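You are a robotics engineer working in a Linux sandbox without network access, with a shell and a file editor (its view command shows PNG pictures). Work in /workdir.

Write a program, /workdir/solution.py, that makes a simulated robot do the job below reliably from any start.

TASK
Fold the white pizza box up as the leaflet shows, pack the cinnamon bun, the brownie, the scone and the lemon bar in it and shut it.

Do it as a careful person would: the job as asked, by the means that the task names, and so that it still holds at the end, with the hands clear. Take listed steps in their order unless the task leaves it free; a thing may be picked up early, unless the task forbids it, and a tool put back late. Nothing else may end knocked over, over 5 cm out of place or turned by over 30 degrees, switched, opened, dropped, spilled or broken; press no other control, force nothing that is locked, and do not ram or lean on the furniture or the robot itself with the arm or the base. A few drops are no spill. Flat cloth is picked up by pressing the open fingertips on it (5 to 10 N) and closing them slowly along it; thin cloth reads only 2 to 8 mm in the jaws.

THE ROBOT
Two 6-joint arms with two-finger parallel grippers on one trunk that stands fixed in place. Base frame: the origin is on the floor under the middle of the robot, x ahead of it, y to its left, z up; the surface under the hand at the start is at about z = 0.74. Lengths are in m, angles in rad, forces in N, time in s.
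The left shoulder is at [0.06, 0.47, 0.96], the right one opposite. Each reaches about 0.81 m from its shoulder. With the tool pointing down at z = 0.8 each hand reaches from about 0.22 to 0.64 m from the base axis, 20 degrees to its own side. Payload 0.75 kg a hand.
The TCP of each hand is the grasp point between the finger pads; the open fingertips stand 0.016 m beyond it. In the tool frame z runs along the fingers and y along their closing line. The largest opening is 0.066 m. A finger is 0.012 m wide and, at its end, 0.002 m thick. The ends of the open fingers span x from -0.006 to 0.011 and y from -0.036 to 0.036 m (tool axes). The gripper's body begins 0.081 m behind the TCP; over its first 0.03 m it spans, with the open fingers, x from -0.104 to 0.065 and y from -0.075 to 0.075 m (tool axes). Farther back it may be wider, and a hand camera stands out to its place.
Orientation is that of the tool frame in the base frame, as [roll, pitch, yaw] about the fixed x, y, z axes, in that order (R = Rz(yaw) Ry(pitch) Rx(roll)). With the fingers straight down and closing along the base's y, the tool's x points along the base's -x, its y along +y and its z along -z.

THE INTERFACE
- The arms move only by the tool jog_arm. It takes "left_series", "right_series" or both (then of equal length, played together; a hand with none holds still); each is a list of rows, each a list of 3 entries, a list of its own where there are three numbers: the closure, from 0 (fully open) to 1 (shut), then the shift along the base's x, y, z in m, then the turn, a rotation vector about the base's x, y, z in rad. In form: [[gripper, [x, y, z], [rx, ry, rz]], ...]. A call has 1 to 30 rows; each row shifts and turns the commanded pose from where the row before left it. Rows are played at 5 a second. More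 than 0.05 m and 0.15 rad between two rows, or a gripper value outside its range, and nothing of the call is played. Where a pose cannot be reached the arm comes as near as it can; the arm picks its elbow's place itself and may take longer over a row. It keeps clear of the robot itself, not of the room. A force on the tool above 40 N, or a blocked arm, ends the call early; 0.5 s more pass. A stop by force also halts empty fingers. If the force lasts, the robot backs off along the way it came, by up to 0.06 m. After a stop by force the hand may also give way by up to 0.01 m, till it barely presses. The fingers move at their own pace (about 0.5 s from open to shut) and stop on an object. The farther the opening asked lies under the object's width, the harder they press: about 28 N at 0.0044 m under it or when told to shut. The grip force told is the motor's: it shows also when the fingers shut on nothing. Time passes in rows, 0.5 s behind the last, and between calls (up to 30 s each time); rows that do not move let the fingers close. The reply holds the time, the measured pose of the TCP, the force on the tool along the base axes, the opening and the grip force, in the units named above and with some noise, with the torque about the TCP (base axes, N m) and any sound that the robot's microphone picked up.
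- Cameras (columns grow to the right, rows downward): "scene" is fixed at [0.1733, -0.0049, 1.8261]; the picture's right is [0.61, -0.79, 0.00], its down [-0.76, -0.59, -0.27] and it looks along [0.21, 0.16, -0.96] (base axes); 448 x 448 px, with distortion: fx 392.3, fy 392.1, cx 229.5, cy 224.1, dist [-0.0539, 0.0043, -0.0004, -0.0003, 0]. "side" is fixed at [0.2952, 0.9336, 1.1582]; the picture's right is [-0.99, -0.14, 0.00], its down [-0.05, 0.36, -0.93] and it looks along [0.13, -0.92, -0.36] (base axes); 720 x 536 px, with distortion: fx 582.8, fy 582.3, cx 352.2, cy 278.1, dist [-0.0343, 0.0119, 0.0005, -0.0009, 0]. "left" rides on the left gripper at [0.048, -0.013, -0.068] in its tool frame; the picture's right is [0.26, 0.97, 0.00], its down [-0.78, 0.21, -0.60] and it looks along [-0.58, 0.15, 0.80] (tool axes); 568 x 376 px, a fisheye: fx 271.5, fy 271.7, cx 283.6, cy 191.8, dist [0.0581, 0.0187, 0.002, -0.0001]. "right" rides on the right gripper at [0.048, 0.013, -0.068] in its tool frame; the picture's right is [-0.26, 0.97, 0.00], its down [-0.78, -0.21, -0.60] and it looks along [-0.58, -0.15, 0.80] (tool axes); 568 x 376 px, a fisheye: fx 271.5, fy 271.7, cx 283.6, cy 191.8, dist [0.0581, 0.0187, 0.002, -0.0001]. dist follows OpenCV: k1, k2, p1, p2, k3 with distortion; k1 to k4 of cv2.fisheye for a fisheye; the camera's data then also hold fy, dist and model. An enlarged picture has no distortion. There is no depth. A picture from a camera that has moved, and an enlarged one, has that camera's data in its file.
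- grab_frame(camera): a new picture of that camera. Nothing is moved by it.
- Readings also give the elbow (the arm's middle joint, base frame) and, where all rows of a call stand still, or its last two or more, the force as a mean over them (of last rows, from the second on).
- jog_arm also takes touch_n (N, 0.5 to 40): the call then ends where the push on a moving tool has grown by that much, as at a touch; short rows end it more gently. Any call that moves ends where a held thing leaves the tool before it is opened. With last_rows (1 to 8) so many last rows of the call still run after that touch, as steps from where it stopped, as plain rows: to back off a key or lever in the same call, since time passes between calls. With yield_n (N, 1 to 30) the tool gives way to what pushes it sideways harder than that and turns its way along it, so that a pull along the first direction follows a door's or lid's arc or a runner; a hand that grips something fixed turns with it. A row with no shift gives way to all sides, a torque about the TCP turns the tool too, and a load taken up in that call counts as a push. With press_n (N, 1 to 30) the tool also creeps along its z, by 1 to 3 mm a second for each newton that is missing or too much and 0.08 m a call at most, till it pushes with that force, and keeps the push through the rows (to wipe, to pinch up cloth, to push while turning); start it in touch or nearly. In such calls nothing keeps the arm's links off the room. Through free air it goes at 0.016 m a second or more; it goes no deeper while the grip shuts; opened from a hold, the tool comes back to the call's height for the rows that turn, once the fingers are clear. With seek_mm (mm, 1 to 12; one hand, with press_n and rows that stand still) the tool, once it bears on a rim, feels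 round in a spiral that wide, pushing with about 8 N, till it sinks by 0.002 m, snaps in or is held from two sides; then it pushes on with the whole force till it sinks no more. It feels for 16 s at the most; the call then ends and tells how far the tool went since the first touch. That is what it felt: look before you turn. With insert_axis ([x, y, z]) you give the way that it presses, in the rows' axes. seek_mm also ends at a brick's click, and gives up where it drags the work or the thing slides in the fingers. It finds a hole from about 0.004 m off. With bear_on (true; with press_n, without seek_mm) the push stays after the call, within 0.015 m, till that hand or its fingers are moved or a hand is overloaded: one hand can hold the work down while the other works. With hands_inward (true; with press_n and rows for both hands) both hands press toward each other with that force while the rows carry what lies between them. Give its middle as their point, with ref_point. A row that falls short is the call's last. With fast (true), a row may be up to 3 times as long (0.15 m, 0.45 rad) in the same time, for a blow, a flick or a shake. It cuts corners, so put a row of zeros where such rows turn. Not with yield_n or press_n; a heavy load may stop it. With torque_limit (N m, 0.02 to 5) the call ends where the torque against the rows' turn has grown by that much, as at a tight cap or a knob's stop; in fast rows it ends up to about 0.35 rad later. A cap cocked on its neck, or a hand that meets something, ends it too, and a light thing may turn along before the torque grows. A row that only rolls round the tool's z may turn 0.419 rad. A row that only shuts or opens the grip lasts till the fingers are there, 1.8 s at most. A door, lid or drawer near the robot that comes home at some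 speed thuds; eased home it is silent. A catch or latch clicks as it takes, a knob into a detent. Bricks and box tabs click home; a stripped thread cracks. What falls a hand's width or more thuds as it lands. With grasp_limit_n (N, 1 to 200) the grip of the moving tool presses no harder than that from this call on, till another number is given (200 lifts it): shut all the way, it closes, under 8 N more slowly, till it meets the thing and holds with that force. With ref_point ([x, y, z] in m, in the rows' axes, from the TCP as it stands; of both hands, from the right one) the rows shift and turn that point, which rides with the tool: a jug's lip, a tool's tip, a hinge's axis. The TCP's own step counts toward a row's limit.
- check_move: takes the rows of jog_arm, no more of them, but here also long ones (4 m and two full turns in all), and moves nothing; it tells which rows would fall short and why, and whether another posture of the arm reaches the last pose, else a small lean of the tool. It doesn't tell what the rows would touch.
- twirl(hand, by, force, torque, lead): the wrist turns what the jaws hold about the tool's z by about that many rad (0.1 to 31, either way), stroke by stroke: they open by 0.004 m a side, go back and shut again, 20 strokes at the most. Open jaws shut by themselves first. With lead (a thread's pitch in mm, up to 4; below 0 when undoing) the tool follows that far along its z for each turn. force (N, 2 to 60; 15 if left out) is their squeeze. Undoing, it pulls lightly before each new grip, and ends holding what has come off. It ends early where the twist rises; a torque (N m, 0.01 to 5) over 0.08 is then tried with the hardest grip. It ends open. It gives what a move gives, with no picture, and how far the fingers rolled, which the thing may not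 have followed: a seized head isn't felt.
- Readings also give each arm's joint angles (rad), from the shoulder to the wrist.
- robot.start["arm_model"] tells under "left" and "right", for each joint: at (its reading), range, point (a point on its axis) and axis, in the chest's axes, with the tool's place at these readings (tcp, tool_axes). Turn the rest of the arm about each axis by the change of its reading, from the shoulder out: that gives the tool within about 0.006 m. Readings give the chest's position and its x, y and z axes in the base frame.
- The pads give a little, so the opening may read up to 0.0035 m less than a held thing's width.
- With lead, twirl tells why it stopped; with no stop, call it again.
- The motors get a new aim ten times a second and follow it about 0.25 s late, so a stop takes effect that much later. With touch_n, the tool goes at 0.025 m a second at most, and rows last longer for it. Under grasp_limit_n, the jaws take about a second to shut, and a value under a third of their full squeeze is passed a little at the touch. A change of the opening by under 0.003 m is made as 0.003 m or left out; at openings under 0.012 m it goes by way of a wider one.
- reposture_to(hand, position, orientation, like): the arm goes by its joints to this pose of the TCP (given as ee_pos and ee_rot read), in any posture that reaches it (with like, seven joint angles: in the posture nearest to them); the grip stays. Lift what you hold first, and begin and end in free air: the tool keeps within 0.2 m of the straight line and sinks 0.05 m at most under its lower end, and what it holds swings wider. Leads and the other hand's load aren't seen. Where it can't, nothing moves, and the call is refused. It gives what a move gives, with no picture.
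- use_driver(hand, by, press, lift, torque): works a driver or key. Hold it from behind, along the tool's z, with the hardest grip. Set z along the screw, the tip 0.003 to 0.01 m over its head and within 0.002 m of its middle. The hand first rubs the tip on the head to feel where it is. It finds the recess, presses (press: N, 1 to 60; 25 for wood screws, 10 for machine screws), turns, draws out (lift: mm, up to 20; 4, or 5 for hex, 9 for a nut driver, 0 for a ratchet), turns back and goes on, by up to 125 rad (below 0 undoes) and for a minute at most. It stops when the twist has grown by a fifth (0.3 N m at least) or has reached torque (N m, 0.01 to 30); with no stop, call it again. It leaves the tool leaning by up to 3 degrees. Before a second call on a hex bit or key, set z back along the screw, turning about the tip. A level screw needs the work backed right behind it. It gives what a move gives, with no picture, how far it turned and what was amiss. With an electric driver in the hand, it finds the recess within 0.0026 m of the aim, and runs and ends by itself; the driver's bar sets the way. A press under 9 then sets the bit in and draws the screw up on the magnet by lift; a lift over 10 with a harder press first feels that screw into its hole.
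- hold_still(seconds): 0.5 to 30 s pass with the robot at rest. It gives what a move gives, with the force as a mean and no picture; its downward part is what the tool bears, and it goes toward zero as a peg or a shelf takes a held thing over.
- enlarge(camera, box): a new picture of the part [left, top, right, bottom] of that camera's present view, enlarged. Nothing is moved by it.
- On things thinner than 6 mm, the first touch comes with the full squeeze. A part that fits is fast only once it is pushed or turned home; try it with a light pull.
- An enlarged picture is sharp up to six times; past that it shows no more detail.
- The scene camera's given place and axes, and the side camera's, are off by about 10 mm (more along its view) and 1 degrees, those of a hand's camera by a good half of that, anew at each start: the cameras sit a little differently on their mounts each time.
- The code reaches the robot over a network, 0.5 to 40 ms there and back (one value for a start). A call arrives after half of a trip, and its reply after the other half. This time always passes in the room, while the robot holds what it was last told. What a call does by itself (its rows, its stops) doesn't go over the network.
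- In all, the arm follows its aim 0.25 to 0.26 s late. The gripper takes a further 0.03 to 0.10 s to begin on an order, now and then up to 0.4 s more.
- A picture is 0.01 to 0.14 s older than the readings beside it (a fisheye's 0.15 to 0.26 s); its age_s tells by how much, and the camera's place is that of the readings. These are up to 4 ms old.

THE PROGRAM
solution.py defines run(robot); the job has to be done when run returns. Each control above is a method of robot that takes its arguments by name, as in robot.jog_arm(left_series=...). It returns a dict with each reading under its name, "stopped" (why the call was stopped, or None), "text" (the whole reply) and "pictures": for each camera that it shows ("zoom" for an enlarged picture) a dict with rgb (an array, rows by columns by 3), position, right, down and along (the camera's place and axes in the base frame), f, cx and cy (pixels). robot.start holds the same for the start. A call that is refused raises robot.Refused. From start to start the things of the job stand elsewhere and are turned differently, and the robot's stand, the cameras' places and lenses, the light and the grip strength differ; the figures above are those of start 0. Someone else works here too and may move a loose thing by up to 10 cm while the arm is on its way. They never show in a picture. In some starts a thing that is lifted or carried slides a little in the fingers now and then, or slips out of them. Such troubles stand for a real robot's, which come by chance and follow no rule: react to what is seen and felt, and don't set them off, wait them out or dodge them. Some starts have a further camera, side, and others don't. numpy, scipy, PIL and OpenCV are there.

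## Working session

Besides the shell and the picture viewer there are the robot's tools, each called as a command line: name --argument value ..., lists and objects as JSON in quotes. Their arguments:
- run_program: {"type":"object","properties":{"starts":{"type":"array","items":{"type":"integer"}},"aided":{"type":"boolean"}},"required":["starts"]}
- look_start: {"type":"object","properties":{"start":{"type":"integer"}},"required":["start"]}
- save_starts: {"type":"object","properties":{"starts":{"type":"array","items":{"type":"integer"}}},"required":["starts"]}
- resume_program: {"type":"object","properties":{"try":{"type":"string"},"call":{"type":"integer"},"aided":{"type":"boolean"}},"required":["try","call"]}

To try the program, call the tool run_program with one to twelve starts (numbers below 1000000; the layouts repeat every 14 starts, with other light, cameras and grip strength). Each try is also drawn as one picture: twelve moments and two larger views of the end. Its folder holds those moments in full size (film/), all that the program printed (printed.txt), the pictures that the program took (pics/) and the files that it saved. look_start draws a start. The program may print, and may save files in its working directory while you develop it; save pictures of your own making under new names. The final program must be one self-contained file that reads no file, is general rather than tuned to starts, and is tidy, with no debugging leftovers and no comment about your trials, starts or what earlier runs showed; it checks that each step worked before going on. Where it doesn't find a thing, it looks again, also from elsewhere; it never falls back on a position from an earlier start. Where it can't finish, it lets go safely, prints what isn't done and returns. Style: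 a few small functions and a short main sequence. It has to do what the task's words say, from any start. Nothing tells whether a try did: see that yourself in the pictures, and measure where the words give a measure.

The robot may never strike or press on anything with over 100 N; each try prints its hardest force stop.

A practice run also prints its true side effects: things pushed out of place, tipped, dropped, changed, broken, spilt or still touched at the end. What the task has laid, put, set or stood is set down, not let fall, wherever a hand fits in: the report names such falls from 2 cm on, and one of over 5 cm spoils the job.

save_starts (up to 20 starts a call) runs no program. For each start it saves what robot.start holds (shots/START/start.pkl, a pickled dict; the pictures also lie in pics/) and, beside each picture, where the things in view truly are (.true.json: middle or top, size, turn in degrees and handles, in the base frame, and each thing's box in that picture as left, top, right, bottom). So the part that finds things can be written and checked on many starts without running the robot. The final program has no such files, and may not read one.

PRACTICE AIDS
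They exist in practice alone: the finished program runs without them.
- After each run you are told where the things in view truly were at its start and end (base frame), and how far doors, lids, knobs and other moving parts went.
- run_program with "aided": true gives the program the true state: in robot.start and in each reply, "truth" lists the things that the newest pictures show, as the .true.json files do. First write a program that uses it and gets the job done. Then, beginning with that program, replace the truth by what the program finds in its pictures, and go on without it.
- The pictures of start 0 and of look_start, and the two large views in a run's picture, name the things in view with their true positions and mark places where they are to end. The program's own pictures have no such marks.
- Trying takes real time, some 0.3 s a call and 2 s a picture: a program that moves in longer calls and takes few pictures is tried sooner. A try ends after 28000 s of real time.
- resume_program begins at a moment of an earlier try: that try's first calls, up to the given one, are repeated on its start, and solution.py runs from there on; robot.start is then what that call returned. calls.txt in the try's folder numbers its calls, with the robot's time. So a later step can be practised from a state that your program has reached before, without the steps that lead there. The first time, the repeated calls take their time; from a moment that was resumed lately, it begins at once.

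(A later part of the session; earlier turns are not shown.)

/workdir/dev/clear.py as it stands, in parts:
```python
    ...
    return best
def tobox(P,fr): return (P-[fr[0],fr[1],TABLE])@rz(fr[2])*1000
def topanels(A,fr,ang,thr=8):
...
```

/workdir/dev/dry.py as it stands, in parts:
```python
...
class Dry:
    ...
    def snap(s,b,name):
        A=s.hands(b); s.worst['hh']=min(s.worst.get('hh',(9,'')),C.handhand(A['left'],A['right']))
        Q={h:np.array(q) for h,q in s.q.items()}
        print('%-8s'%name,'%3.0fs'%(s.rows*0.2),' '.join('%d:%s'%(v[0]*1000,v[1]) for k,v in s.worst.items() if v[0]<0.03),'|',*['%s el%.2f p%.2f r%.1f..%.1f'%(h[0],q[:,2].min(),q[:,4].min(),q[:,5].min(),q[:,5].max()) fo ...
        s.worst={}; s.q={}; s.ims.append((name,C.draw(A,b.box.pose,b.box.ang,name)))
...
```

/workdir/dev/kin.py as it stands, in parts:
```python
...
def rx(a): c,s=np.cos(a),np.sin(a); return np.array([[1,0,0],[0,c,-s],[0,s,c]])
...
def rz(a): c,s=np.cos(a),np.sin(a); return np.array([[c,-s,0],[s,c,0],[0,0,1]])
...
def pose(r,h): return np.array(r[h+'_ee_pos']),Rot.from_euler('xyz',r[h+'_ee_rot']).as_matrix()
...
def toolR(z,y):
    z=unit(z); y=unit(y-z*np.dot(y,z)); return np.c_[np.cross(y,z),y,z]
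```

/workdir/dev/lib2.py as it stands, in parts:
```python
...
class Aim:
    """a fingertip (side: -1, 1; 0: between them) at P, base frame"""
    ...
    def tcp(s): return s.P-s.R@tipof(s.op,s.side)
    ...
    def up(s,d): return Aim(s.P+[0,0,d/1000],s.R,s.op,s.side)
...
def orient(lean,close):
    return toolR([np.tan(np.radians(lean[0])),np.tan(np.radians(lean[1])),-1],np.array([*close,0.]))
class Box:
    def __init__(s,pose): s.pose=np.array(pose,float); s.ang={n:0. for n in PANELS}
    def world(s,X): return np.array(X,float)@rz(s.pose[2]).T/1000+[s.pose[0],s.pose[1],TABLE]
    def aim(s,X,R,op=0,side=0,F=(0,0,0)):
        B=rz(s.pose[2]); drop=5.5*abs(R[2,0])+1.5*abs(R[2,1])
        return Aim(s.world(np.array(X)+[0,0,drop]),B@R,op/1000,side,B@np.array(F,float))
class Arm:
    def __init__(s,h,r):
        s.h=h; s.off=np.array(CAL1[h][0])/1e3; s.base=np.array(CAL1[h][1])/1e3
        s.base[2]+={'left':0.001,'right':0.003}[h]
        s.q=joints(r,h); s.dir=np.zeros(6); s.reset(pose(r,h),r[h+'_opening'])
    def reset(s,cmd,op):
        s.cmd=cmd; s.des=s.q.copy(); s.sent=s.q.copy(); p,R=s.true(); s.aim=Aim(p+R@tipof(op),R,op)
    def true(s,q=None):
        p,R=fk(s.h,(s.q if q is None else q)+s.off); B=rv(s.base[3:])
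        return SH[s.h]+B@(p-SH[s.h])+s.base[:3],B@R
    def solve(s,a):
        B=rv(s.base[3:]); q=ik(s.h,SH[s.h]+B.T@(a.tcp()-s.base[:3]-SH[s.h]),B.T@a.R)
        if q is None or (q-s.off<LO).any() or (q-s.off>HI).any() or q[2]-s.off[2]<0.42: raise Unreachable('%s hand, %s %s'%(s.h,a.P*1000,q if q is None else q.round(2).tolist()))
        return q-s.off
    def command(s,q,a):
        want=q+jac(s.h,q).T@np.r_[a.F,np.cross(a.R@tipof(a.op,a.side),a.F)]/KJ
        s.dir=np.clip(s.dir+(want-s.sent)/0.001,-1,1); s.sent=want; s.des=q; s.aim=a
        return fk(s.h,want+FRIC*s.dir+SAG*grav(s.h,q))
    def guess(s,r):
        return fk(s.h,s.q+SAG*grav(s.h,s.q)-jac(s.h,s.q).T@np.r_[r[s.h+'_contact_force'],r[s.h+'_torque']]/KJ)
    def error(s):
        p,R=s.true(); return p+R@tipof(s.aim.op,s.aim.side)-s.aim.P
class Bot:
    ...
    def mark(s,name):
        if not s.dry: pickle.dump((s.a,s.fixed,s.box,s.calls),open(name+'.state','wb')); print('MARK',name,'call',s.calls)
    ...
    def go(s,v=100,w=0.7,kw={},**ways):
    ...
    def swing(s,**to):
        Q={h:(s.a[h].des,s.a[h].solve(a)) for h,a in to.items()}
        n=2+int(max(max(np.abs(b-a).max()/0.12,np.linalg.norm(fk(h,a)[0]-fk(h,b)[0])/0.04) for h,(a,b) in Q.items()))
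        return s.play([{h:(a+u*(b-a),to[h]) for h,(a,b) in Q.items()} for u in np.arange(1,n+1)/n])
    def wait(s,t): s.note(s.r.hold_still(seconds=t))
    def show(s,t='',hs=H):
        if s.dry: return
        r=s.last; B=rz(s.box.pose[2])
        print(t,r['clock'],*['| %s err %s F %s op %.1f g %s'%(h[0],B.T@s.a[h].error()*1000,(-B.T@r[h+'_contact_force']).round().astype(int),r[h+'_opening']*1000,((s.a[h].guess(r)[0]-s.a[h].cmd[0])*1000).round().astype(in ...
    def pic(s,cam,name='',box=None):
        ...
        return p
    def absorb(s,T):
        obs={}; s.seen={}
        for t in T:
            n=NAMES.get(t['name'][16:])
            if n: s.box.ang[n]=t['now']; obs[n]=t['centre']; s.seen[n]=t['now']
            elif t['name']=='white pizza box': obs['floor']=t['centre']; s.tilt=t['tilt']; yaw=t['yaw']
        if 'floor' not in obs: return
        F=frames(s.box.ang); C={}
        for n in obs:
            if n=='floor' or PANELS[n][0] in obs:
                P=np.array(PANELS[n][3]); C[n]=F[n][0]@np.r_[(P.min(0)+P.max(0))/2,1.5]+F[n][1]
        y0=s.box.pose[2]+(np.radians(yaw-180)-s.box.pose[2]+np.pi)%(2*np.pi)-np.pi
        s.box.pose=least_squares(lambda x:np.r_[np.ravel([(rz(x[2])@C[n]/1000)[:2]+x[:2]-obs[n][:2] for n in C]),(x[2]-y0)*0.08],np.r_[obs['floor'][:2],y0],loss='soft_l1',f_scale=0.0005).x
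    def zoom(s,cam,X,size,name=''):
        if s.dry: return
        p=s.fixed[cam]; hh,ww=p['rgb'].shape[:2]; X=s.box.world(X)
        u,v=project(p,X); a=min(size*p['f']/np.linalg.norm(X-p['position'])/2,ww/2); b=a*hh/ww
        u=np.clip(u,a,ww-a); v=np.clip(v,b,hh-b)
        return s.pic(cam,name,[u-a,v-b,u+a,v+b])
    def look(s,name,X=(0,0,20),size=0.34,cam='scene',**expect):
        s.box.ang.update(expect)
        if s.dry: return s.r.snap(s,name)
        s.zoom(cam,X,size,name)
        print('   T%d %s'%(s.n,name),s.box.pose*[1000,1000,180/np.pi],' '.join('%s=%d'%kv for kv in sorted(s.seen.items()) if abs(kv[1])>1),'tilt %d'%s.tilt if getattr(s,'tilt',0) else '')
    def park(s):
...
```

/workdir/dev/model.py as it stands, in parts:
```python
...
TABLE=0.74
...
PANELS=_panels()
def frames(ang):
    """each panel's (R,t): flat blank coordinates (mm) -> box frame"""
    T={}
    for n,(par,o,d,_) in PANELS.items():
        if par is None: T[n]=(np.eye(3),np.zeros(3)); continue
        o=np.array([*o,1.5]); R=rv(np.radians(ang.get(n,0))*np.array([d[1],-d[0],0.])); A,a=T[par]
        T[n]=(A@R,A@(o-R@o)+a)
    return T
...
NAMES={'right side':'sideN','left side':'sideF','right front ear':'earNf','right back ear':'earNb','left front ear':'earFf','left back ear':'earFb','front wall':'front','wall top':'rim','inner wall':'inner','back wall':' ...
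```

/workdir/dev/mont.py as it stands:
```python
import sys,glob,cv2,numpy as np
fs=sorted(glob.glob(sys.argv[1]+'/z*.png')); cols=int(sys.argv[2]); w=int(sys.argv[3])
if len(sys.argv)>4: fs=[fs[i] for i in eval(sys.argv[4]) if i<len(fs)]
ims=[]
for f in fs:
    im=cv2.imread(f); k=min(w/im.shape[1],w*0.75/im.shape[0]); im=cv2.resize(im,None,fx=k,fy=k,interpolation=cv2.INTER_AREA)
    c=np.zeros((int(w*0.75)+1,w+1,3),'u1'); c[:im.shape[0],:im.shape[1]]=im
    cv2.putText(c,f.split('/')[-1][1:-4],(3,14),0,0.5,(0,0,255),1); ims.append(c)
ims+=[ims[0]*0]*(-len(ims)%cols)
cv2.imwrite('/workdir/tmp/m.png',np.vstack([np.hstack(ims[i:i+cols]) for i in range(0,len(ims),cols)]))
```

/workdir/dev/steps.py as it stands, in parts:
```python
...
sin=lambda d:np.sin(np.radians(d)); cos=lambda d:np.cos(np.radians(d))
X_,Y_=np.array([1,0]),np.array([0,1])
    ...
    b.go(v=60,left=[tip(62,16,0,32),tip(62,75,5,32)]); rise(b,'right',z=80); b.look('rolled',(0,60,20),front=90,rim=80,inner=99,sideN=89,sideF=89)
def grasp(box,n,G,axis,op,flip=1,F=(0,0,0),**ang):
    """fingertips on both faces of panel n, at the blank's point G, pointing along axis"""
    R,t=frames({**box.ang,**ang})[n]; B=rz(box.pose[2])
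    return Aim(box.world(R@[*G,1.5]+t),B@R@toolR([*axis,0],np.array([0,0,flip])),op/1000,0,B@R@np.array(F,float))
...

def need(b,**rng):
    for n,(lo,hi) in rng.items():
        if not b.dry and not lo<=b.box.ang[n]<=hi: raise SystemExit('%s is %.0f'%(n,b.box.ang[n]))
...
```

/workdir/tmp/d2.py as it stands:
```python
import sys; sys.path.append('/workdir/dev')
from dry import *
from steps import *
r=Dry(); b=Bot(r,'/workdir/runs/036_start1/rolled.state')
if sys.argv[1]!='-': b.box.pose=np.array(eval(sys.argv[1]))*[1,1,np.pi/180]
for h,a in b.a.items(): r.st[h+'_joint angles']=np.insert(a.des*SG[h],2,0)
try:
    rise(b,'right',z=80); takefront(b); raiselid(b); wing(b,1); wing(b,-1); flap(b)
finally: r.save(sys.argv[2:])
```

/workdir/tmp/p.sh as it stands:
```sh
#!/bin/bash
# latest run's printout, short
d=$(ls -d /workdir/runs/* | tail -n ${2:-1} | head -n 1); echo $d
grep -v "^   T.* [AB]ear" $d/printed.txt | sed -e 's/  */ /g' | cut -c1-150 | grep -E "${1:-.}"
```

View /workdir/tmp/m.png

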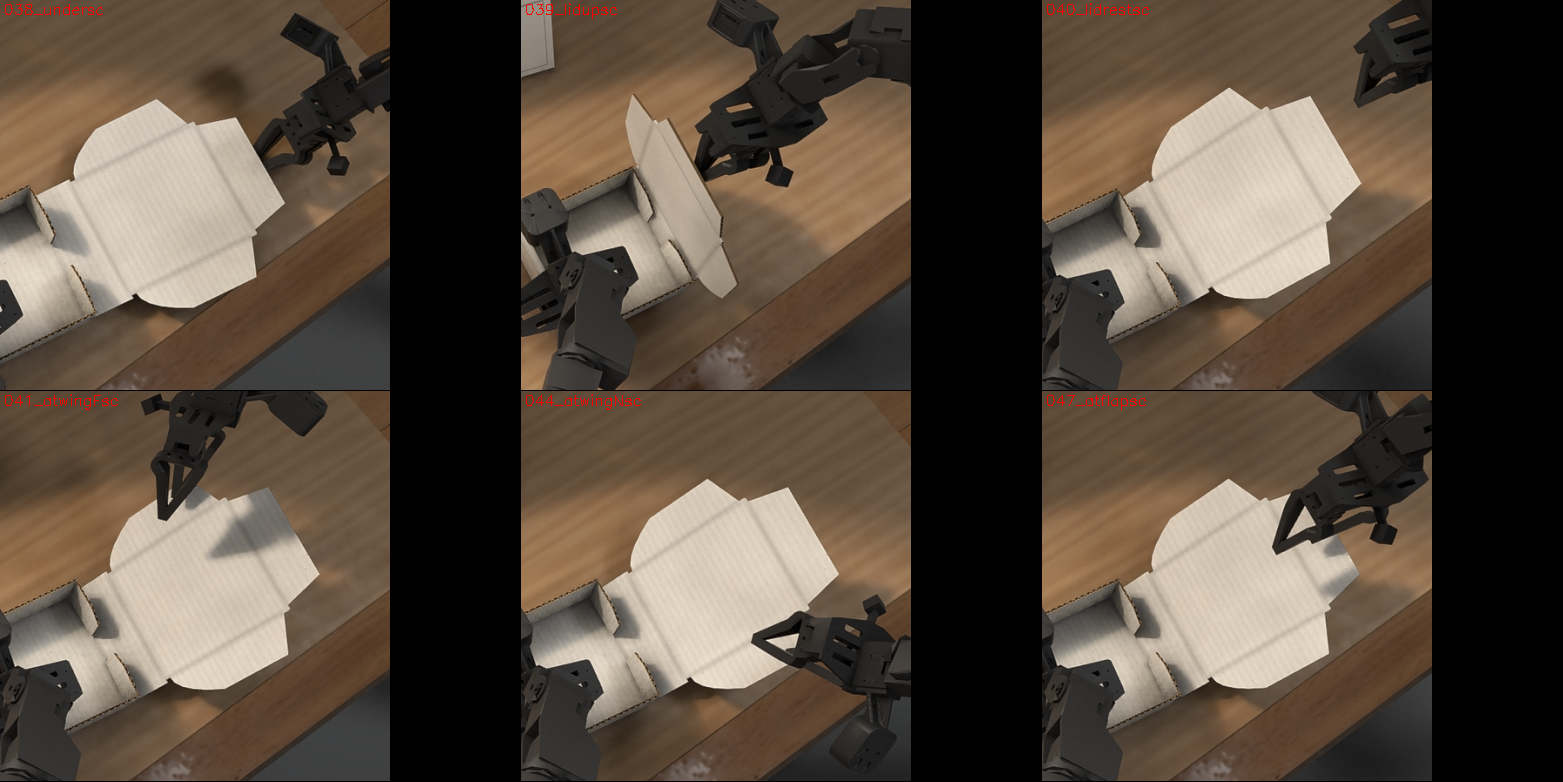

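```bash
cd /workdir; python3 - <<'E'
s=open('dev/lib2.py').read()
old=s[s.index("class Box:"):s.index("class Arm:")]
new='''class Box:
    tip=0.
    def __init__(s,pose): s.pose=np.array(pose,float); s.ang={n:0. for n in PANELS}
    def axes(s): return rz(s.pose[2])@rx(-np.radians(s.tip))
    def world(s,X): return ((np.array(X,float)-[0,83,0])@s.axes().T+rz(s.pose[2])@[0,83,0])/1000+[s.pose[0],s.pose[1],TABLE]
    def aim(s,X,R,op=0,side=0,F=(0,0,0)):
        B=s.axes(); drop=5.5*abs(R[2,0])+1.5*abs(R[2,1])
        return Aim(s.world(np.array(X)+[0,0,drop]),B@R,op/1000,side,rz(s.pose[2])@np.array(F,float))
'''
s=s.replace(old,new)
old=s[s.index("    def absorb(s,T):"):s.index("    def zoom(s,cam")]
new='''    def absorb(s,T):
        obs={}; s.seen={}; box=s.box; yaw=None
        for t in T:
            n=NAMES.get(t['name'][16:])
            if n: box.ang[n]=t['now']; obs[n]=t['centre']; s.seen[n]=t['now']
            elif t['name']=='white pizza box': obs['floor']=t['centre']; s.tilt=t['tilt']; yaw=t['yaw']
        if not obs: return
        free=[n for n in ('back','lid') if n not in obs and set(obs)&{'lid','flap','wingN','wingF'}]
        y0=box.pose[2]+(0 if yaw is None else (np.radians(yaw-180)-box.pose[2]+np.pi)%(2*np.pi)-np.pi)
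        x0=np.r_[box.pose[:2],y0,box.tip,[box.ang[n] for n in free]]; locked=box.ang['inner']>85
        def res(x):
            box.pose=x[:3]; box.tip=x[3]*locked; box.ang.update(zip(free,x[4:])); F=frames(box.ang); e=[]
            for n in obs:
                if n=='floor' or PANELS[n][0] in obs or PANELS[n][0] in ('floor','back','lid'):
                    P=np.array(PANELS[n][3]); e+=list((box.world(F[n][0]@np.r_[(P.min(0)+P.max(0))/2,1.5]+F[n][1])-obs[n])[:2+locked])
            return np.r_[e,(x-x0)*np.r_[[0.001 if yaw else 1]*2,0.08,1e-6 if yaw else 1e-2,[1e-5]*len(free)]]
        res(least_squares(res,x0,loss='soft_l1',f_scale=0.0005,x_scale=np.r_[.01,.01,.1,10,[10]*len(free)]).x)
        for n in free: s.seen['~'+n]=box.ang[n]
'''
s=s.replace(old,new)
s=s.replace("""'tilt %d'%s.tilt if getattr(s,'tilt',0) else '')""","""'tip %d'%s.box.tip if abs(s.box.tip)>1 else '')""")
s=s.replace("""for kv in sorted(s.seen.items()) if abs(kv[1])>1)""","""for kv in sorted(s.seen.items()) if abs(kv[1])>1 and not (s.box.ang['inner']>95 and s.box.ang['front']>87 and kv[0][:4] in ('side','fron','inne','rim','earN','earF') and 86<kv[1]+9*(kv[0]=='rim')-9*(kv[0]=='inner')<92))""")
s=s.replace(" op %.1f g %s'"," op %.1f'").replace(",((s.a[h].guess(r)[0]-s.a[h].cmd[0])*1000).round().astype(int))",")")
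open('dev/lib2.py','w').write(s)
s=open('dev/steps.py').read()
tail=s[s.index("def need(b"):]
s=s[:s.index("def grasp(box")]+tail+'''
def grasp(box,n,G,axis,op,flip=1,F=(0,0,0),z=1.5,**ang):
    """fingertips on both faces of panel n, at the blank's point G, pointing along axis"""
    R,t=frames({**box.ang,**ang})[n]; B=box.axes()
    return Aim(box.world(R@[*G,z]+t),B@R@toolR([*axis,0],np.array([0,0,flip])),op/1000,0,B@R@np.array(F,float))
def front(b,op,z=18,F=0): return b.box.aim((-10,78.5,z),orient((12,0),Y_),op,0,(0,0,F))
def takefront(b):
    b.go(v=150,left=[front(b,36,75),front(b,36)]); b.go(left=[front(b,0)]*3,kw=dict(grasp_limit_n=200))
def tipto(b,*angles):
    way=[]
    for a in angles: b.box.tip=a; way.append(front(b,0,F=-6))
    return way
def lidlook(b,name,**expect):
    b.look(name,(0,-60,60),0.5,**expect)
    if not b.dry:
        R,t=frames(b.box.ang)['lid']; b.look(name,R@[0,-250,0]+t,0.2)
def raiselid(b):
    box=b.box; flat=Box(box.pose)
    tip=lambda t,r=205,lean=45:flat.aim((0,-81.6-r*cos(t),r*sin(t)),orient((0,lean),Y_),0)
    b.go(left=tipto(b,8,16),right=[b.R.aim.up(20)]); b.swing(right=tip(20,290,25)); b.go(right=[tip(6,275),tip(6,225),tip(7)]); b.show('under'); b.look('under',(0,-200,40),0.45)
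    b.go(left=tipto(b,8,0),right=[tip(14),tip(20)])
    b.go(v=120,right=[tip(t,lean=45-t/6) for t in (30,40,55,70,85,96)]); b.wait(4); b.show('up'); lidlook(b,'lidup',back=90,lid=7)
    b.go(v=120,right=[tip(t,lean=45-t/6) for t in (80,65,50,35,25)]+[tip(25,280,25),tip(50,320,15)]); lidlook(b,'lidrest',back=20,lid=0)
    b.go(left=tipto(b,10,20,25)); lidlook(b,'tipped',back=28)
def wing(b,s):
    box=b.box; n='wing'+'NF'[s>0]; g=30
    at=lambda a,op,d=0:grasp(box,n,(s*(90+d*sin(g)),-243-d*cos(g)),(-s*sin(g),cos(g)),op,-1,**{n:a})
    b.swing(right=at(25,62,65).up(20)); b.go(right=[at(25,62,65),at(20,62)]); b.look('at'+n,(0,-150,100),0.45)
    b.go(right=[at(20,0)]*3); b.show('grip')
    b.go(right=[at(a,0) for a in (40,55,70,85,100,112)]); b.wait(2); b.show('twist'); lidlook(b,'tw'+n,**{n:105})
    b.go(right=[at(a,0) for a in (95,80,62)]+[at(62,30),at(62,30,70)]); lidlook(b,'done'+n,**{n:58})
def flap(b):
    box=b.box; t0=box.ang['back']
    at=lambda op,Y=-296,**ang:grasp(box,'flap',(0,Y),(0,1),op,1,**ang)
    b.swing(right=at(60,-350,flap=15)); b.go(right=[at(60,flap=15)]); b.look('atflap',(0,-150,100),0.45)
    b.go(right=[at(0,flap=15)]*3); b.show('grip')
    for a,t,f in ((18,20,45),(10,18,75),(0,15,100),(0,12,116)): b.go(left=tipto(b,a),right=[at(0,back=t,lid=0,flap=f)])
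    b.wait(4); b.show('flap'); lidlook(b,'flap',back=12,flap=116)
    b.go(right=[at(0,back=t,lid=0,flap=f) for t,f in ((16,95),(20,75),(22,62))]+[at(40,back=22,lid=0,flap=62),at(40,-350,back=22,lid=0,flap=62)]); lidlook(b,'flaprest',back=22,lid=0,flap=65)
'''
open('dev/steps.py','w').write(s)
s=open('dev/clear.py').read()
s=s.replace("def tobox(P,fr): return (P-[fr[0],fr[1],TABLE])@rz(fr[2])*1000","def tobox(P,box): return (P-box.world([0,0,0]))@box.axes()*1000")
open('dev/clear.py','w').write(s)
s=open('dev/dry.py').read()
s=s.replace("b.box.pose,b.box.ang","b.box,b.box.ang").replace("print('%-8s'%name,","print('%-8s'%name,'xmax %d'%(1000*max(P[:,0].max() for a in A.values() for P in a.values())),")
open('dev/dry.py','w').write(s)
E
sed -i 's/036_start1/041_start1/' tmp/d2.py; python3 tmp/d2.py - | cut -c1-210
```

```text
under    xmax 507   9s  | l el1.00 p0.72 r-0.8..-0.6 r el1.88 p0.68 r-1.2..2.1 | l:0:f+/earNf,0:f+/front,0:f+/rim,0:f-/earNf,0:f-/inner,0:f-/rim,2:f+/inner,2:f-/front r:
lidup    xmax 502  17s  | l el1.04 p0.80 r-0.8..-0.7 r el1.78 p0.79 r-1.1..0.6 | l:0:f+/earNf,0:f+/front,0:f+/rim,0:f-/earNf,0:f-/inner,0:f-/rim,2:f+/inner,2:f-/front r:0:f+/flap,0:f-/flap,0:f-/lid,2:f+/lid
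lidrest  xmax 500  21s  | l el1.04 p1.08 r-0.8..-0.8 r el1.85 p0.79 r-0.7..0.5 | l:0:f+/earNf,0:f+/front,0:f+/rim,0:f-/earNf,0:f-/inner,0:f-/rim,2:f+/inner,2:f-/front r:
tipped   xmax 511  22s  | l el1.15 p0.57 r-0.8..-0.3 r el2.02 p1.22 r0.3..0.3 | l:0:f+/earNf,0:f+/front,0:f+/rim,0:f-/earNf,0:f-/inner,0:f-/rim,2:f+/inner,2:f-/front r:
atwingF  xmax 573  28s  | l el1.47 p0.57 r-0.3..-0.3 r el0.95 p1.25 r0.4..3.0 | l:0:f+/earNf,0:f+/front,0:f+/rim,0:f-/earNf,0:f-/inner,0:f-/rim,2:f+/inner,2:f-/front r:
twwingF  xmax 511  34s  | l el1.47 p0.57 r-0.3..-0.3 r el1.27 p1.01 r2.0..3.0 | l:0:f+/earNf,0:f+/front,0:f+/rim,0:f-/earNf,0:f-/inner,0:f-/rim,2:f+/inner,2:f-/front r:0:f+/wingF,0:f-/wingF
donewingF xmax 567  37s  | l el1.47 p0.57 r-0.3..-0.3 r el1.10 p1.07 r2.1..2.6 | l:0:f+/earNf,0:f+/front,0:f+/rim,0:f-/earNf,0:f-/inner,0:f-/rim,2:f+/inner,2:f-/front r:
atwingN  xmax 511  44s  | l el1.47 p0.57 r-0.3..-0.3 r el1.14 p0.55 r-1.0..2.4 | l:0:f+/earNf,0:f+/front,0:f+/rim,0:f-/earNf,0:f-/inner,0:f-/rim,2:f+/inner,2:f-/front r:
twwingN  xmax 511  50s  | l el1.47 p0.57 r-0.3..-0.3 r el1.84 p0.55 r-0.9..-0.5 | l:0:f+/earNf,0:f+/front,0:f+/rim,0:f-/earNf,0:f-/inner,0:f-/rim,2:f+/inner,2:f-/front r:0:f+/wingN,0:f-/wingN
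donewingN xmax 511  53s  | l el1.47 p0.57 r-0.3..-0.3 r el1.86 p0.92 r-0.8..-0.5 | l:0:f+/earNf,0:f+/front,0:f+/rim,0:f-/earNf,0:f-/inner,0:f-/rim,2:f+/inner,2:f-/front r:
atflap   xmax 511  56s  | l el1.47 p0.57 r-0.3..-0.3 r el1.84 p1.09 r-0.7..0.5 | l:0:f+/earNf,0:f+/front,0:f+/rim,0:f-/earNf,0:f-/inner,0:f-/rim,2:f+/inner,2:f-/front r:
flap     xmax 500  63s  | l el1.04 p0.57 r-0.8..-0.3 r el1.87 p1.08 r0.5..1.1 | l:0:f+/earNf,0:f+/front,0:f+/rim,0:f-/earNf,0:f-/inner,0:f-/rim,2:f+/inner,2:f-/front r:0:f+/flap,0:f-/flap,8:f+/lid
flaprest xmax 500  66s  | l el1.04 p1.08 r-0.8..-0.8 r el1.93 p0.74 r0.4..1.1 | l:0:f+/earNf,0:f+/front,0:f+/rim,0:f-/earNf,0:f-/inner,0:f-/rim,2:f+/inner,2:f-/front r:
```

```bash
cd /workdir; cat > solution.py <<'E'
import sys; sys.path.append('/workdir/dev')
from steps import *
def run(robot):
    b=Bot(robot,'/workdir/runs/041_start1/rolled.state')
    takefront(b); raiselid(b); b.mark('lid')
    wing(b,1); b.mark('wingF'); wing(b,-1); b.mark('wingN'); flap(b); b.mark('flap')
E
```

```text
(no output)
```

resume_program --try "041_start1" --call 134 --aided true

```text
start 1: the program crashed; ended at 262 s after 18 calls; force stops 0; side effects: bun box front is still touched; bun box inner is still touched; picture: runs/042_start1/film.png
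truly, at the start (base frame, m): white pizza box middle [0.39, 0.006, 0.741], turned 180.0 degrees; cinnamon bun middle [0.442, 0.301, 0.762], turned 17.0 degrees; white pizza box inside top [0.39, 0.004, 0.743], turned 180.0 degrees; brownie middle [0.356, 0.277, 0.761], turned 23.0 degrees; scone middle [0.328, 0.365, 0.763], turned 37.0 degrees; lemon bar middle [0.414, 0.39, 0.76], turned 102.0 degrees; white pizza box right side middle [0.287, 0.006, 0.741], turned to -0.0 degrees (shut 90.0, open 0.0); white pizza box right back ear middle [0.287, -0.101, 0.741], turned to 0.0 degrees (shut 90.0, open 0.0); white pizza box right front ear middle [0.288, 0.114, 0.741], turned to -0.0 degrees (shut 90.0, open 0.0); white pizza box back wall middle [0.389, -0.101, 0.741], turned to -0.0 degrees (shut 90.0, open 0.0); white pizza box front wall middle [0.39, 0.113, 0.741], turned to -0.0 degrees (shut 90.0, open 0.0); white pizza box wall top middle [0.39, 0.142, 0.741], turned to -0.0 degrees (shut 90.0, open 0.0); white pizza box right lid wing middle [0.298, -0.206, 0.741], turned to 0.0 degrees (shut 90.0, open 0.0); white pizza box left side middle [0.492, 0.006, 0.741], turned to -0.0 degrees (shut 90.0, open 0.0); white pizza box inner wall middle [0.39, 0.171, 0.741], turned to 0.0 degrees (shut 90.0, open 0.0); white pizza box lid middle [0.389, -0.203, 0.741], turned to 0.0 degrees (shut 90.0, open 0.0)
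truly, at the end (base frame, m): white pizza box middle [0.398, -0.06, 0.775], turned 170.0 degrees; cinnamon bun middle [0.442, 0.301, 0.762], turned 17.0 degrees; white pizza box inside top [0.398, -0.061, 0.777], turned 170.0 degrees; brownie middle [0.356, 0.277, 0.761], turned 23.0 degrees; scone middle [0.328, 0.365, 0.763], turned 37.0 degrees; lemon bar middle [0.414, 0.39, 0.76], turned 102.0 degrees; white pizza box inner wall middle [0.412, 0.018, 0.768], turned to 98.7 degrees (shut 90.0, open 0.0); white pizza box front wall middle [0.413, 0.024, 0.765], turned to 89.6 degrees (shut 90.0, open 0.0); white pizza box wall top middle [0.415, 0.031, 0.79], turned to 81.8 degrees (shut 90.0, open 0.0); white pizza box right front ear middle [0.366, 0.029, 0.766], turned to 89.6 degrees (shut 90.0, open 0.0); white pizza box left front ear middle [0.46, 0.012, 0.766], turned to 89.6 degrees (shut 90.0, open 0.0); white pizza box right side middle [0.324, -0.036, 0.798], turned to 88.9 degrees (shut 90.0, open 0.0); white pizza box left side middle [0.476, -0.063, 0.798], turned to 88.9 degrees (shut 90.0, open 0.0); white pizza box left lid wing middle [0.464, -0.213, 0.923], turned to 0.1 degrees (shut 90.0, open 0.0); white pizza box lid flap middle [0.366, -0.242, 1.005], turned to 1.4 degrees (shut 90.0, open 0.0); white pizza box right back ear middle [0.34, -0.112, 0.832], turned to 87.7 degrees (shut 90.0, open 0.0)
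truly, parts that move: white pizza box right side turns from 90 (shut) to 0 (open) degrees: -0 at the start, -0 to 149.6 on the way, 88.9 at the end; white pizza box right back ear turns from 90 (shut) to 0 (open) degrees: 0 at the start, -39.5 to 152.3 on the way, 87.7 at the end; white pizza box right front ear turns from 90 (shut) to 0 (open) degrees: -0 at the start, -39.6 to 153.4 on the way, 89.6 at the end; white pizza box back wall turns from 90 (shut) to 0 (open) degrees: -0 at the start, -2.1 to 0.1 on the way, -1.8 at the end; white pizza box front wall turns from 90 (shut) to 0 (open) degrees: -0 at the start, -0 to 91.2 on the way, 89.6 at the end; white pizza box wall top turns from 90 (shut) to 0 (open) degrees: -0 at the start, -0 to 96.8 on the way, 81.8 at the end; white pizza box right lid wing turns from 90 (shut) to 0 (open) degrees: 0 at the start, 0 to 0 on the way, 0 at the end; white pizza box left side turns from 90 (shut) to 0 (open) degrees: -0 at the start, -0 to 146.8 on the way, 88.9 at the end
under 238.4 | l err [-1.7  3.5 -2.1] F [-3  3  0] op 8.3 | r err [-2.  -1.1  2.2] F [-1  0  4] op 0.0
   T1 under [397.6 -72.8 -10.1] ~back=-2 tip 15
up 247.8 | l err [-0.5  1.1 -1.7] F [ 5 -4 -7] op 8.3 | r err [ 3.1 -3.1  0.7] F [3 5 1] op 0.0
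   T2 lidup [398.7 -71.7  -9.8] flap=1 lid=9 ~back=86 
   T3 lidup [398.7 -71.7  -9.8] flap=1 lid=9 ~back=86 
   T4 lidrest [399.  -72.   -9.7] flap=1 ~back=37 
   T5 lidrest [399.  -72.   -9.7] flap=1 ~back=37 
   T6 tipped [397.  -68.3 -10.3] flap=1 ~back=36 tip 23
   T7 tipped [397.1 -68.2 -10.3] flap=1 ~back=36 tip 23
MARK lid call 151
Traceback (most recent call last):
  File "solution.py", line 6, in run
    wing(b,1); b.mark('wingF'); wing(b,-1); b.mark('wingN'); flap(b); b.mark('flap')
    ~~~~^^^^^
  File "/workdir/dev/steps.py", line 139, in wing
    b.swing(right=at(25,62,65).up(20)); b.go(right=[at(25,62,65),at(20,62)]); b.look('at'+n,(0,-150,100),0.45)
                                        ~~~~^^^^^^^^^^^^^^^^^^^^^^^^^^^^^^^^
  File "/workdir/dev/lib2.py", line 107, in go
    steps.append({h:(s.a[h].solve(a),a) for h,a in mid.items()})
                     ~~~~~~~~~~~~^^^
  File "/workdir/dev/lib2.py", line 46, in solve
    if q is None or (q-s.off<LO).any() or (q-s.off>HI).any() or q[2]-s.off[2]<0.42: raise Unreachable('%s hand, %s %s'%(s.h,a.P*1000,q if q is None else q.round(2).tolist()))
                                                                                    ^^^^^^^^^^^^^^^^^^^^^^^^^^^^^^^^^^^^^^^^^^^^^^^^^^^^^^^^^^^^^^^^^^^^^^^^^^^^^^^^^^^^^^^^^^
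lib2.Unreachable: right hand, [ 485.  -243.1 1017.4] [0.3, 0.68, 0.76, 0.49, 2.0, -3.08]
```

```bash
cd /workdir; tmp/p.sh . | head -n 22; python3 dev/mont.py runs/042_start1 4 400 "[0,3,5,7,8,10,12,13,15,17,18,20]"
```

```text
/workdir/runs/042_start1
under 238.4 | l err [-1.7 3.5 -2.1] F [-3 3 0] op 8.3 | r err [-2. -1.1 2.2] F [-1 0 4] op 0.0
 T1 under [397.6 -72.8 -10.1] ~back=-2 tip 15
up 247.8 | l err [-0.5 1.1 -1.7] F [ 5 -4 -7] op 8.3 | r err [ 3.1 -3.1 0.7] F [3 5 1] op 0.0
 T2 lidup [398.7 -71.7 -9.8] flap=1 lid=9 ~back=86 
 T3 lidup [398.7 -71.7 -9.8] flap=1 lid=9 ~back=86 
 T4 lidrest [399. -72. -9.7] flap=1 ~back=37 
 T5 lidrest [399. -72. -9.7] flap=1 ~back=37 
 T6 tipped [397. -68.3 -10.3] flap=1 ~back=36 tip 23
 T7 tipped [397.1 -68.2 -10.3] flap=1 ~back=36 tip 23
MARK lid call 151
Traceback (most recent call last):
 File "solution.py", line 6, in run
 wing(b,1); b.mark('wingF'); wing(b,-1); b.mark('wingN'); flap(b); b.mark('flap')
 ~~~~^^^^^
 File "/workdir/dev/steps.py", line 139, in wing
 b.swing(right=at(25,62,65).up(20)); b.go(right=[at(25,62,65),at(20,62)]); b.look('at'+n,(0,-150,100),0.45)
 ~~~~^^^^^^^^^^^^^^^^^^^^^^^^^^^^^^^^
```

```bash
cd /workdir; cat > tmp/s1.py <<'E'
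import sys; sys.path.append('/workdir/dev')
from steps import *
def marg(h,aims):
    Q=[ik(h,a.tcp(),a.R) for a in aims]
    if any(q is None for q in Q): return -9,'reach'
    Q=np.array(Q); m={'el':Q[:,2].min()-0.45,'sh':1.2-Q[:,1].max(),'q4':2.15-Q[:,4].max(),'sing':Q[:,4].min()-0.15,'roll':3-abs(Q[:,5]).max(),'q3':3-abs(Q[:,3]).max(),'fold':3-Q[:,2].max()}
    if abs(np.diff(Q[:,5])).max()>2: return -1,'wrap'
    k=min(m,key=m.get); return m[k],k
if __name__=='__main__':
  for pose,back,lid in (((.40,-.07,-10),40,0),((.40,-.07,-10),40,35),((.40,-.08,-35),40,35),((.38,-.10,-45),40,35),((.36,-.14,-45),40,35)):
    box=Box(np.array(pose)*[1,1,np.pi/180]); box.ang.update(back=back,lid=lid); print(pose,back,lid)
    for s in (1,-1):
        n='wing'+'NF'[s>0]; out=[]
        for g in (20,35,50):
          for flip in (1,-1):
            at=lambda a,op,d=0:grasp(box,n,(s*(90+d*sin(g)),-243-d*cos(g)),(-s*sin(g),cos(g)),op,flip,**{n:a})
            out.append('g%d%+d %.2f %s'%(g,flip,*marg('right',[at(20,60,55)]+[at(a,0) for a in (20,40,60,80,100,115)]+[at(60,30,60)])))
        print('  ',n,' | '.join(out))
E
python3 tmp/s1.py
```

```text
(0.4, -0.07, -10) 40 0
   wingF g20+1 0.43 sing | g20-1 0.43 sing | g35+1 0.37 sing | g35-1 0.35 roll | g50+1 0.11 q4 | g50-1 0.12 q4
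   wingN g20+1 0.08 sing | g20-1 -1.00 wrap | g35+1 -1.00 wrap | g35-1 0.09 sing | g50+1 -1.00 wrap | g50-1 0.25 fold
(0.4, -0.07, -10) 40 35
   wingF g20+1 0.47 q4 | g20-1 -1.00 wrap | g35+1 -9.00 reach | g35-1 -1.00 wrap | g50+1 -9.00 reach | g50-1 -9.00 reach
   wingN g20+1 0.09 roll | g20-1 0.59 sing | g35+1 0.05 roll | g35-1 0.60 q4 | g50+1 0.04 roll | g50-1 0.30 q4
(0.4, -0.08, -35) 40 35
   wingF g20+1 0.71 q4 | g20-1 -1.00 wrap | g35+1 0.36 q4 | g35-1 -1.00 wrap | g50+1 -0.04 q4 | g50-1 -1.00 wrap
   wingN g20+1 -1.00 wrap | g20-1 0.80 q4 | g35+1 -1.00 wrap | g35-1 0.48 q4 | g50+1 -1.00 wrap | g50-1 0.16 q4
(0.38, -0.1, -45) 40 35
   wingF g20+1 0.81 q4 | g20-1 -1.00 wrap | g35+1 0.51 q4 | g35-1 -1.00 wrap | g50+1 0.21 q4 | g50-1 -1.00 wrap
   wingN g20+1 -1.00 wrap | g20-1 0.76 q4 | g35+1 -1.00 wrap | g35-1 0.44 q4 | g50+1 -1.00 wrap | g50-1 0.11 q4
(0.36, -0.14, -45) 40 35
   wingF g20+1 0.83 fold | g20-1 -1.00 wrap | g35+1 0.56 q4 | g35-1 -1.00 wrap | g50+1 0.29 q4 | g50-1 -1.00 wrap
   wingN g20+1 -1.00 wrap | g20-1 0.81 q4 | g35+1 -1.00 wrap | g35-1 0.52 q4 | g50+1 -1.00 wrap | g50-1 0.23 q4
```

```bash
cd /workdir; cat > tmp/s2.py <<'E'
from s1 import *
for pose,back,lid in (((.40,-.08,-25),40,38),((.40,-.08,-35),40,38),((.38,-.10,-45),40,38),((.36,-.14,-45),40,38)):
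    box=Box(np.array(pose)*[1,1,np.pi/180]); box.ang.update(back=back,lid=lid); print(pose,back,lid)
    for s in (1,-1):
        out=[]
        for g in (40,55,70):
          for flip in (1,-1):
            at=lambda a,op,d=0:grasp(box,'flap',(s*(32+d*sin(g)),-302-d*cos(g)),(-s*sin(g),cos(g)),op,flip,flap=a)
            out.append('g%d%+d %.2f %s'%(g,flip,*marg('right',[at(15,60,55)]+[at(a,0) for a in (20,40,60,80,100,110)]+[at(60,30,60)])))
        print('  ',s,' | '.join(out))
E
cd tmp; python3 s2.py
```

```text
(0.4, -0.08, -25) 40 38
   1 g40+1 -9.00 reach | g40-1 -9.00 reach | g55+1 -9.00 reach | g55-1 -9.00 reach | g70+1 -9.00 reach | g70-1 -9.00 reach
   -1 g40+1 -0.20 q4 | g40-1 -0.20 q4 | g55+1 -0.00 q4 | g55-1 -0.00 q4 | g70+1 0.19 q4 | g70-1 0.19 q4
(0.4, -0.08, -35) 40 38
   1 g40+1 -0.62 q4 | g40-1 -0.62 q4 | g55+1 -0.40 q4 | g55-1 -0.40 q4 | g70+1 -0.19 q4 | g70-1 -0.19 q4
   -1 g40+1 -0.37 q4 | g40-1 -0.37 q4 | g55+1 -0.17 q4 | g55-1 -0.17 q4 | g70+1 0.03 q4 | g70-1 0.03 q4
(0.38, -0.1, -45) 40 38
   1 g40+1 -0.35 q4 | g40-1 -0.35 q4 | g55+1 -0.17 q4 | g55-1 -0.17 q4 | g70+1 0.02 q4 | g70-1 0.02 q4
   -1 g40+1 -0.49 q4 | g40-1 -0.49 q4 | g55+1 -0.31 q4 | g55-1 -0.31 q4 | g70+1 -0.12 q4 | g70-1 -0.12 q4
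(0.36, -0.14, -45) 40 38
   1 g40+1 -0.28 q4 | g40-1 -0.28 q4 | g55+1 -0.13 q4 | g55-1 -0.13 q4 | g70+1 0.03 q4 | g70-1 0.03 q4
   -1 g40+1 -0.35 q4 | g40-1 -0.35 q4 | g55+1 -0.21 q4 | g55-1 -0.21 q4 | g70+1 -0.05 q4 | g70-1 -0.05 q4
```

```bash
cd /workdir; python3 - <<'E'
s=open('dev/steps.py').read()
s=s.replace("b.go(left=tipto(b,10,20,25)); lidlook(b,'tipped',back=28)","b.go(left=tipto(b,5,np.clip(50-box.ang['back'],5,25))); lidlook(b,'tipped')")
s=s.replace("lidlook(b,'lidrest',back=20,lid=0)","lidlook(b,'lidrest',back=37,lid=0)")
s=s.replace("(-s*sin(g),cos(g)),op,-1,**{n:a})","(-s*sin(g),cos(g)),op,s,**{n:a})")
s=s.replace("""    b.look(name,(0,-60,60),0.5,**expect)
    if not b.dry:
        R,t=frames(b.box.ang)['lid']; b.look(name,R@[0,-250,0]+t,0.2)""","""    b.look(name,(0,-80,70),0.45,**expect)""")
s=s.replace("((18,20,45),(10,18,75),(0,15,100),(0,12,116))","((box.tip*0.6,t0-5,45),(box.tip*0.3,t0-10,75),(0,t0-12,100),(0,t0-17,116))")
s=s.replace("((16,95),(20,75),(22,62))]+[at(40,back=22,lid=0,flap=62),at(40,-350,back=22,lid=0,flap=62)]); lidlook(b,'flaprest',back=22,lid=0,flap=65)","((t0-5,95),(t0+10,75),(t0+20,62))]+[at(40,back=t0+20,lid=0,flap=62),at(40,-350,back=t0+10,lid=0,flap=62)]); lidlook(b,'flaprest',back=t0,lid=0,flap=65)")
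s=s.replace("lidlook(b,'flap',back=12,flap=116)","lidlook(b,'flap',back=t0-17,flap=116)")
open('dev/steps.py','w').write(s)
E
python3 tmp/d2.py - | sed -e 's/| l:.* r:/| r:/' | cut -c1-170
```

```text
under    xmax 507   9s  | l el1.00 p0.72 r-0.8..-0.6 r el1.88 p0.68 r-1.2..2.1 | r:
lidup    xmax 502  17s  | l el1.04 p0.80 r-0.8..-0.7 r el1.78 p0.79 r-1.1..0.6 | r:0:f+/flap,0:f-/flap,0:f-/lid,2:f+/lid
lidrest  xmax 500  21s  | l el1.04 p1.08 r-0.8..-0.8 r el1.85 p0.79 r-0.7..0.5 | r:
tipped   xmax 506  22s  | l el1.15 p0.78 r-0.8..-0.7 r el2.02 p1.22 r0.3..0.3 | r:
atwingF  xmax 637  25s  | l el1.30 p0.78 r-0.7..-0.7 r el1.11 p1.29 r-0.3..0.2 | r:
twwingF  xmax 506  30s  | l el1.30 p0.78 r-0.7..-0.7 r el1.37 p0.84 r-1.2..-0.3 | r:0:f+/wingF,0:f-/wingF,7:fish/flap
donewingF xmax 581  33s  | l el1.30 p0.78 r-0.7..-0.7 r el1.29 p0.90 r-1.2..-0.7 | r:
atwingN  xmax 506  37s  | l el1.30 p0.78 r-0.7..-0.7 r el1.39 p0.35 r-1.0..-0.7 | r:
twwingN  xmax 506  42s  | l el1.30 p0.78 r-0.7..-0.7 r el2.01 p0.35 r-0.8..-0.6 | r:0:f+/wingN,0:f-/wingN
donewingN xmax 506  45s  | l el1.30 p0.78 r-0.7..-0.7 r el2.02 p0.73 r-0.8..-0.6 | r:
atflap   xmax 506  48s  | l el1.30 p0.78 r-0.7..-0.7 r el2.01 p0.96 r-0.7..0.3 | r:
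flap     xmax 500  55s  | l el1.04 p0.78 r-0.8..-0.7 r el1.76 p0.96 r0.3..1.1 | r:0:f+/flap,0:f-/flap,8:f+/lid
flaprest xmax 500  57s  | l el1.04 p1.08 r-0.8..-0.8 r el1.53 p1.46 r0.9..1.1 | r:
```

```bash
cd /workdir; sed -i "s/(-s\*sin(g),cos(g)),op,s,/(-s*sin(g),cos(g)),op,-1,/; s/np.clip(50-box.ang/np.clip(46-box.ang/" dev/steps.py; python3 tmp/d2.py - | sed -e 's/| l:.* r:/| r:/' | cut -c1-170 | sed -n 5,9p
```

```text
atwingF  xmax 567  27s  | l el1.23 p0.87 r-0.8..-0.8 r el1.27 p1.25 r0.4..2.8 | r:
twwingF  xmax 504  33s  | l el1.23 p0.87 r-0.8..-0.8 r el1.49 p0.71 r1.8..2.7 | r:0:f+/wingF,0:f-/wingF
donewingF xmax 558  36s  | l el1.23 p0.87 r-0.8..-0.8 r el1.45 p0.78 r1.8..2.3 | r:
atwingN  xmax 504  43s  | l el1.23 p0.87 r-0.8..-0.8 r el1.49 p0.22 r-0.9..2.2 | r:
twwingN  xmax 504  48s  | l el1.23 p0.87 r-0.8..-0.8 r el2.11 p0.22 r-0.9..-0.2 | r:0:f+/wingN,0:f-/wingN
```

resume_program --try "041_start1" --call 134 --aided true

```text
start 1: the program ran to its end; ended at 319 s after 45 calls; force stops 0; side effects: bun box front is still touched; bun box inner is still touched; picture: runs/043_start1/film.png
truly, at the start (base frame, m): white pizza box middle [0.39, 0.006, 0.741], turned 180.0 degrees; cinnamon bun middle [0.442, 0.301, 0.762], turned 17.0 degrees; white pizza box inside top [0.39, 0.004, 0.743], turned 180.0 degrees; brownie middle [0.356, 0.277, 0.761], turned 23.0 degrees; scone middle [0.328, 0.365, 0.763], turned 37.0 degrees; lemon bar middle [0.414, 0.39, 0.76], turned 102.0 degrees; white pizza box right side middle [0.287, 0.006, 0.741], turned to -0.0 degrees (shut 90.0, open 0.0); white pizza box right back ear middle [0.287, -0.101, 0.741], turned to 0.0 degrees (shut 90.0, open 0.0); white pizza box right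 front ear middle [0.288, 0.114, 0.741], turned to -0.0 degrees (shut 90.0, open 0.0); white pizza box back wall middle [0.389, -0.101, 0.741], turned to -0.0 degrees (shut 90.0, open 0.0); white pizza box front wall middle [0.39, 0.113, 0.741], turned to -0.0 degrees (shut 90.0, open 0.0); white pizza box wall top middle [0.39, 0.142, 0.741], turned to -0.0 degrees (shut 90.0, open 0.0); white pizza box right lid wing middle [0.298, -0.206, 0.741], turned to 0.0 degrees (shut 90.0, open 0.0); white pizza box left side middle [0.492, 0.006, 0.741], turned to -0.0 degrees (shut 90.0, open 0.0); white pizza box inner wall middle [0.39, 0.171, 0.741], turned to 0.0 degrees (shut 90.0, open 0.0); white pizza box lid middle [0.389, -0.203, 0.741], turned to 0.0 degrees (shut 90.0, open 0.0)
truly, at the end (base frame, m): white pizza box middle [0.399, -0.067, 0.741], turned 171.0 degrees; cinnamon bun middle [0.442, 0.301, 0.762], turned 17.0 degrees; white pizza box inside top [0.398, -0.069, 0.743], turned 171.0 degrees; brownie middle [0.356, 0.277, 0.761], turned 23.0 degrees; scone middle [0.328, 0.365, 0.763], turned 37.0 degrees; lemon bar middle [0.414, 0.39, 0.76], turned 102.0 degrees; white pizza box inner wall middle [0.411, 0.007, 0.768], turned to 98.4 degrees (shut 90.0, open 0.0); white pizza box front wall middle [0.412, 0.013, 0.767], turned to 89.9 degrees (shut 90.0, open 0.0); white pizza box wall top middle [0.411, 0.01, 0.793], turned to 82.2 degrees (shut 90.0, open 0.0); white pizza box right front ear middle [0.364, 0.018, 0.768], turned to 89.6 degrees (shut 90.0, open 0.0); white pizza box right side middle [0.323, -0.055, 0.767], turned to 88.9 degrees (shut 90.0, open 0.0); white pizza box lid flap middle [0.357, -0.319, 0.867], turned to 64.6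 degrees (shut 90.0, open 0.0); white pizza box left side middle [0.475, -0.08, 0.767], turned to 88.9 degrees (shut 90.0, open 0.0); white pizza box lid middle [0.368, -0.256, 0.807], turned to -0.5 degrees (shut 90.0, open 0.0); white pizza box right back ear middle [0.338, -0.138, 0.768], turned to 87.7 degrees (shut 90.0, open 0.0); white pizza box left lid wing middle [0.45, -0.263, 0.823], turned to 59.4 degrees (shut 90.0, open 0.0)
truly, parts that move: white pizza box right side turns from 90 (shut) to 0 (open) degrees: -0 at the start, -0 to 88.9 on the way, 88.9 at the end; white pizza box right back ear turns from 90 (shut) to 0 (open) degrees: 0 at the start, 0 to 87.7 on the way, 87.7 at the end; white pizza box right front ear turns from 90 (shut) to 0 (open) degrees: -0 at the start, -0 to 89.8 on the way, 89.6 at the end; white pizza box back wall turns from 90 (shut) to 0 (open) degrees: -0 at the start, -1.8 to -0 on the way, -1.8 at the end; white pizza box front wall turns from 90 (shut) to 0 (open) degrees: -0 at the start, -0 to 90.2 on the way, 89.9 at the end; white pizza box wall top turns from 90 (shut) to 0 (open) degrees: -0 at the start, -0 to 82.2 on the way, 82.2 at the end; white pizza box right lid wing turns from 90 (shut) to 0 (open) degrees: 0 at the start, 0 to 109.2 on the way, 59.7 at the end; white pizza box left side turns from 90 (shut) to 0 (open) degrees: -0 at the start, -0 to 88.9 on the way, 88.9 at the end
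under 238.5 | l err [-2.4  2.1 -1.8] F [-4  3 -1] op 8.3 | r err [-0.9 -0.7  2.8] F [-3  0  4] op 0.0
   T1 under [397.3 -73.7 -10.3] ~back=-1 tip 15
up 247.9 | l err [-1.1  1.2 -1.6] F [ 4 -5 -6] op 8.3 | r err [ 2.  -2.6  0.3] F [3 5 0] op 0.0
   T2 lidup [398.8 -72.5  -9.8] flap=1 lid=9 ~back=86 tip 1
   T3 lidrest [399.  -72.3  -9.7] flap=1 ~back=37 
   T4 tipped [397.6 -70.3 -10.2] flap=1 ~back=36 tip 8
MARK lid call 148
   T5 atwingF [397.8 -69.6 -10.1] flap=1 ~back=35 tip 8
grip 262.6 | l err [-2.4  2.  -1.9] F [-3  4 -2] op 8.3 | r err [1.4 0.7 2.3] F [ 5  2 -1] op 41.3
twist 268.3 | l err [-2.9  2.6 -2.3] F [-2  2 -2] op 8.3 | r err [ 1.7 -2.6  2.3] F [-3 -3  2] op 2.3
   T6 twwingF [397.7 -69.   -9.8] flap=1 lid=-1 wingF=111 ~back=37 tip 8
   T7 donewingF [398.4 -67.9  -9.3] flap=1 lid=-1 wingF=59 ~back=37 tip 7
MARK wingF call 157
   T8 atwingN [398.2 -67.5  -9.4] flap=1 lid=-1 ~back=38 tip 8
grip 289.7 | l err [-2.9  4.1 -2.4] F [-1  1 -1] op 8.3 | r err [0.8 1.2 2.4] F [-1  0  1] op 14.8
twist 295.3 | l err [-2.1  4.6 -1.8] F [0 1 0] op 8.3 | r err [-0.1  0.8  1. ] F [4 3 0] op 2.6
   T9 twwingN [399.1 -66.8  -9.4] flap=1 wingN=109 ~back=36 tip 8
   T10 donewingN [399.  -67.1  -9.3] flap=1 wingN=59 ~back=36 tip 8
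MARK wingN call 167
   T11 atflap [398.9 -67.   -9.4] flap=1 wingF=59 ~back=36 tip 8
grip 306.1 | l err [-2.3  4.4 -1.8] F [-1  0 -1] op 8.3 | r err [ 0.7 -1.2  2.4] F [-3 -2  1] op 37.2
flap 315.5 | l err [-1.7 -0.3 -2.7] F [ 4 -4 -6] op 8.3 | r err [1.8 0.8 3.5] F [ 3  4 -2] op 2.3
   T12 flap [398.7 -67.2  -9.3] flap=113 wingF=59 wingN=59 ~back=20 
   T13 flaprest [398.6 -67.4  -9.3] flap=64 ~back=31 
MARK flap call 179
```

```bash
cd /workdir; tmp/p.sh "T[0-9]|MARK" | tail -n 16; python3 dev/mont.py runs/043_start1 3 440 "[4,5,6,7,8,9,10,11,12]"
```

```text
 T2 lidup [398.8 -72.5 -9.8] flap=1 lid=9 ~back=86 tip 1
 T3 lidrest [399. -72.3 -9.7] flap=1 ~back=37 
 T4 tipped [397.6 -70.3 -10.2] flap=1 ~back=36 tip 8
MARK lid call 148
 T5 atwingF [397.8 -69.6 -10.1] flap=1 ~back=35 tip 8
 T6 twwingF [397.7 -69. -9.8] flap=1 lid=-1 wingF=111 ~back=37 tip 8
 T7 donewingF [398.4 -67.9 -9.3] flap=1 lid=-1 wingF=59 ~back=37 tip 7
MARK wingF call 157
 T8 atwingN [398.2 -67.5 -9.4] flap=1 lid=-1 ~back=38 tip 8
 T9 twwingN [399.1 -66.8 -9.4] flap=1 wingN=109 ~back=36 tip 8
 T10 donewingN [399. -67.1 -9.3] flap=1 wingN=59 ~back=36 tip 8
MARK wingN call 167
 T11 atflap [398.9 -67. -9.4] flap=1 wingF=59 ~back=36 tip 8
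 T12 flap [398.7 -67.2 -9.3] flap=113 wingF=59 wingN=59 ~back=20 
 T13 flaprest [398.6 -67.4 -9.3] flap=64 ~back=31 
MARK flap call 179
```

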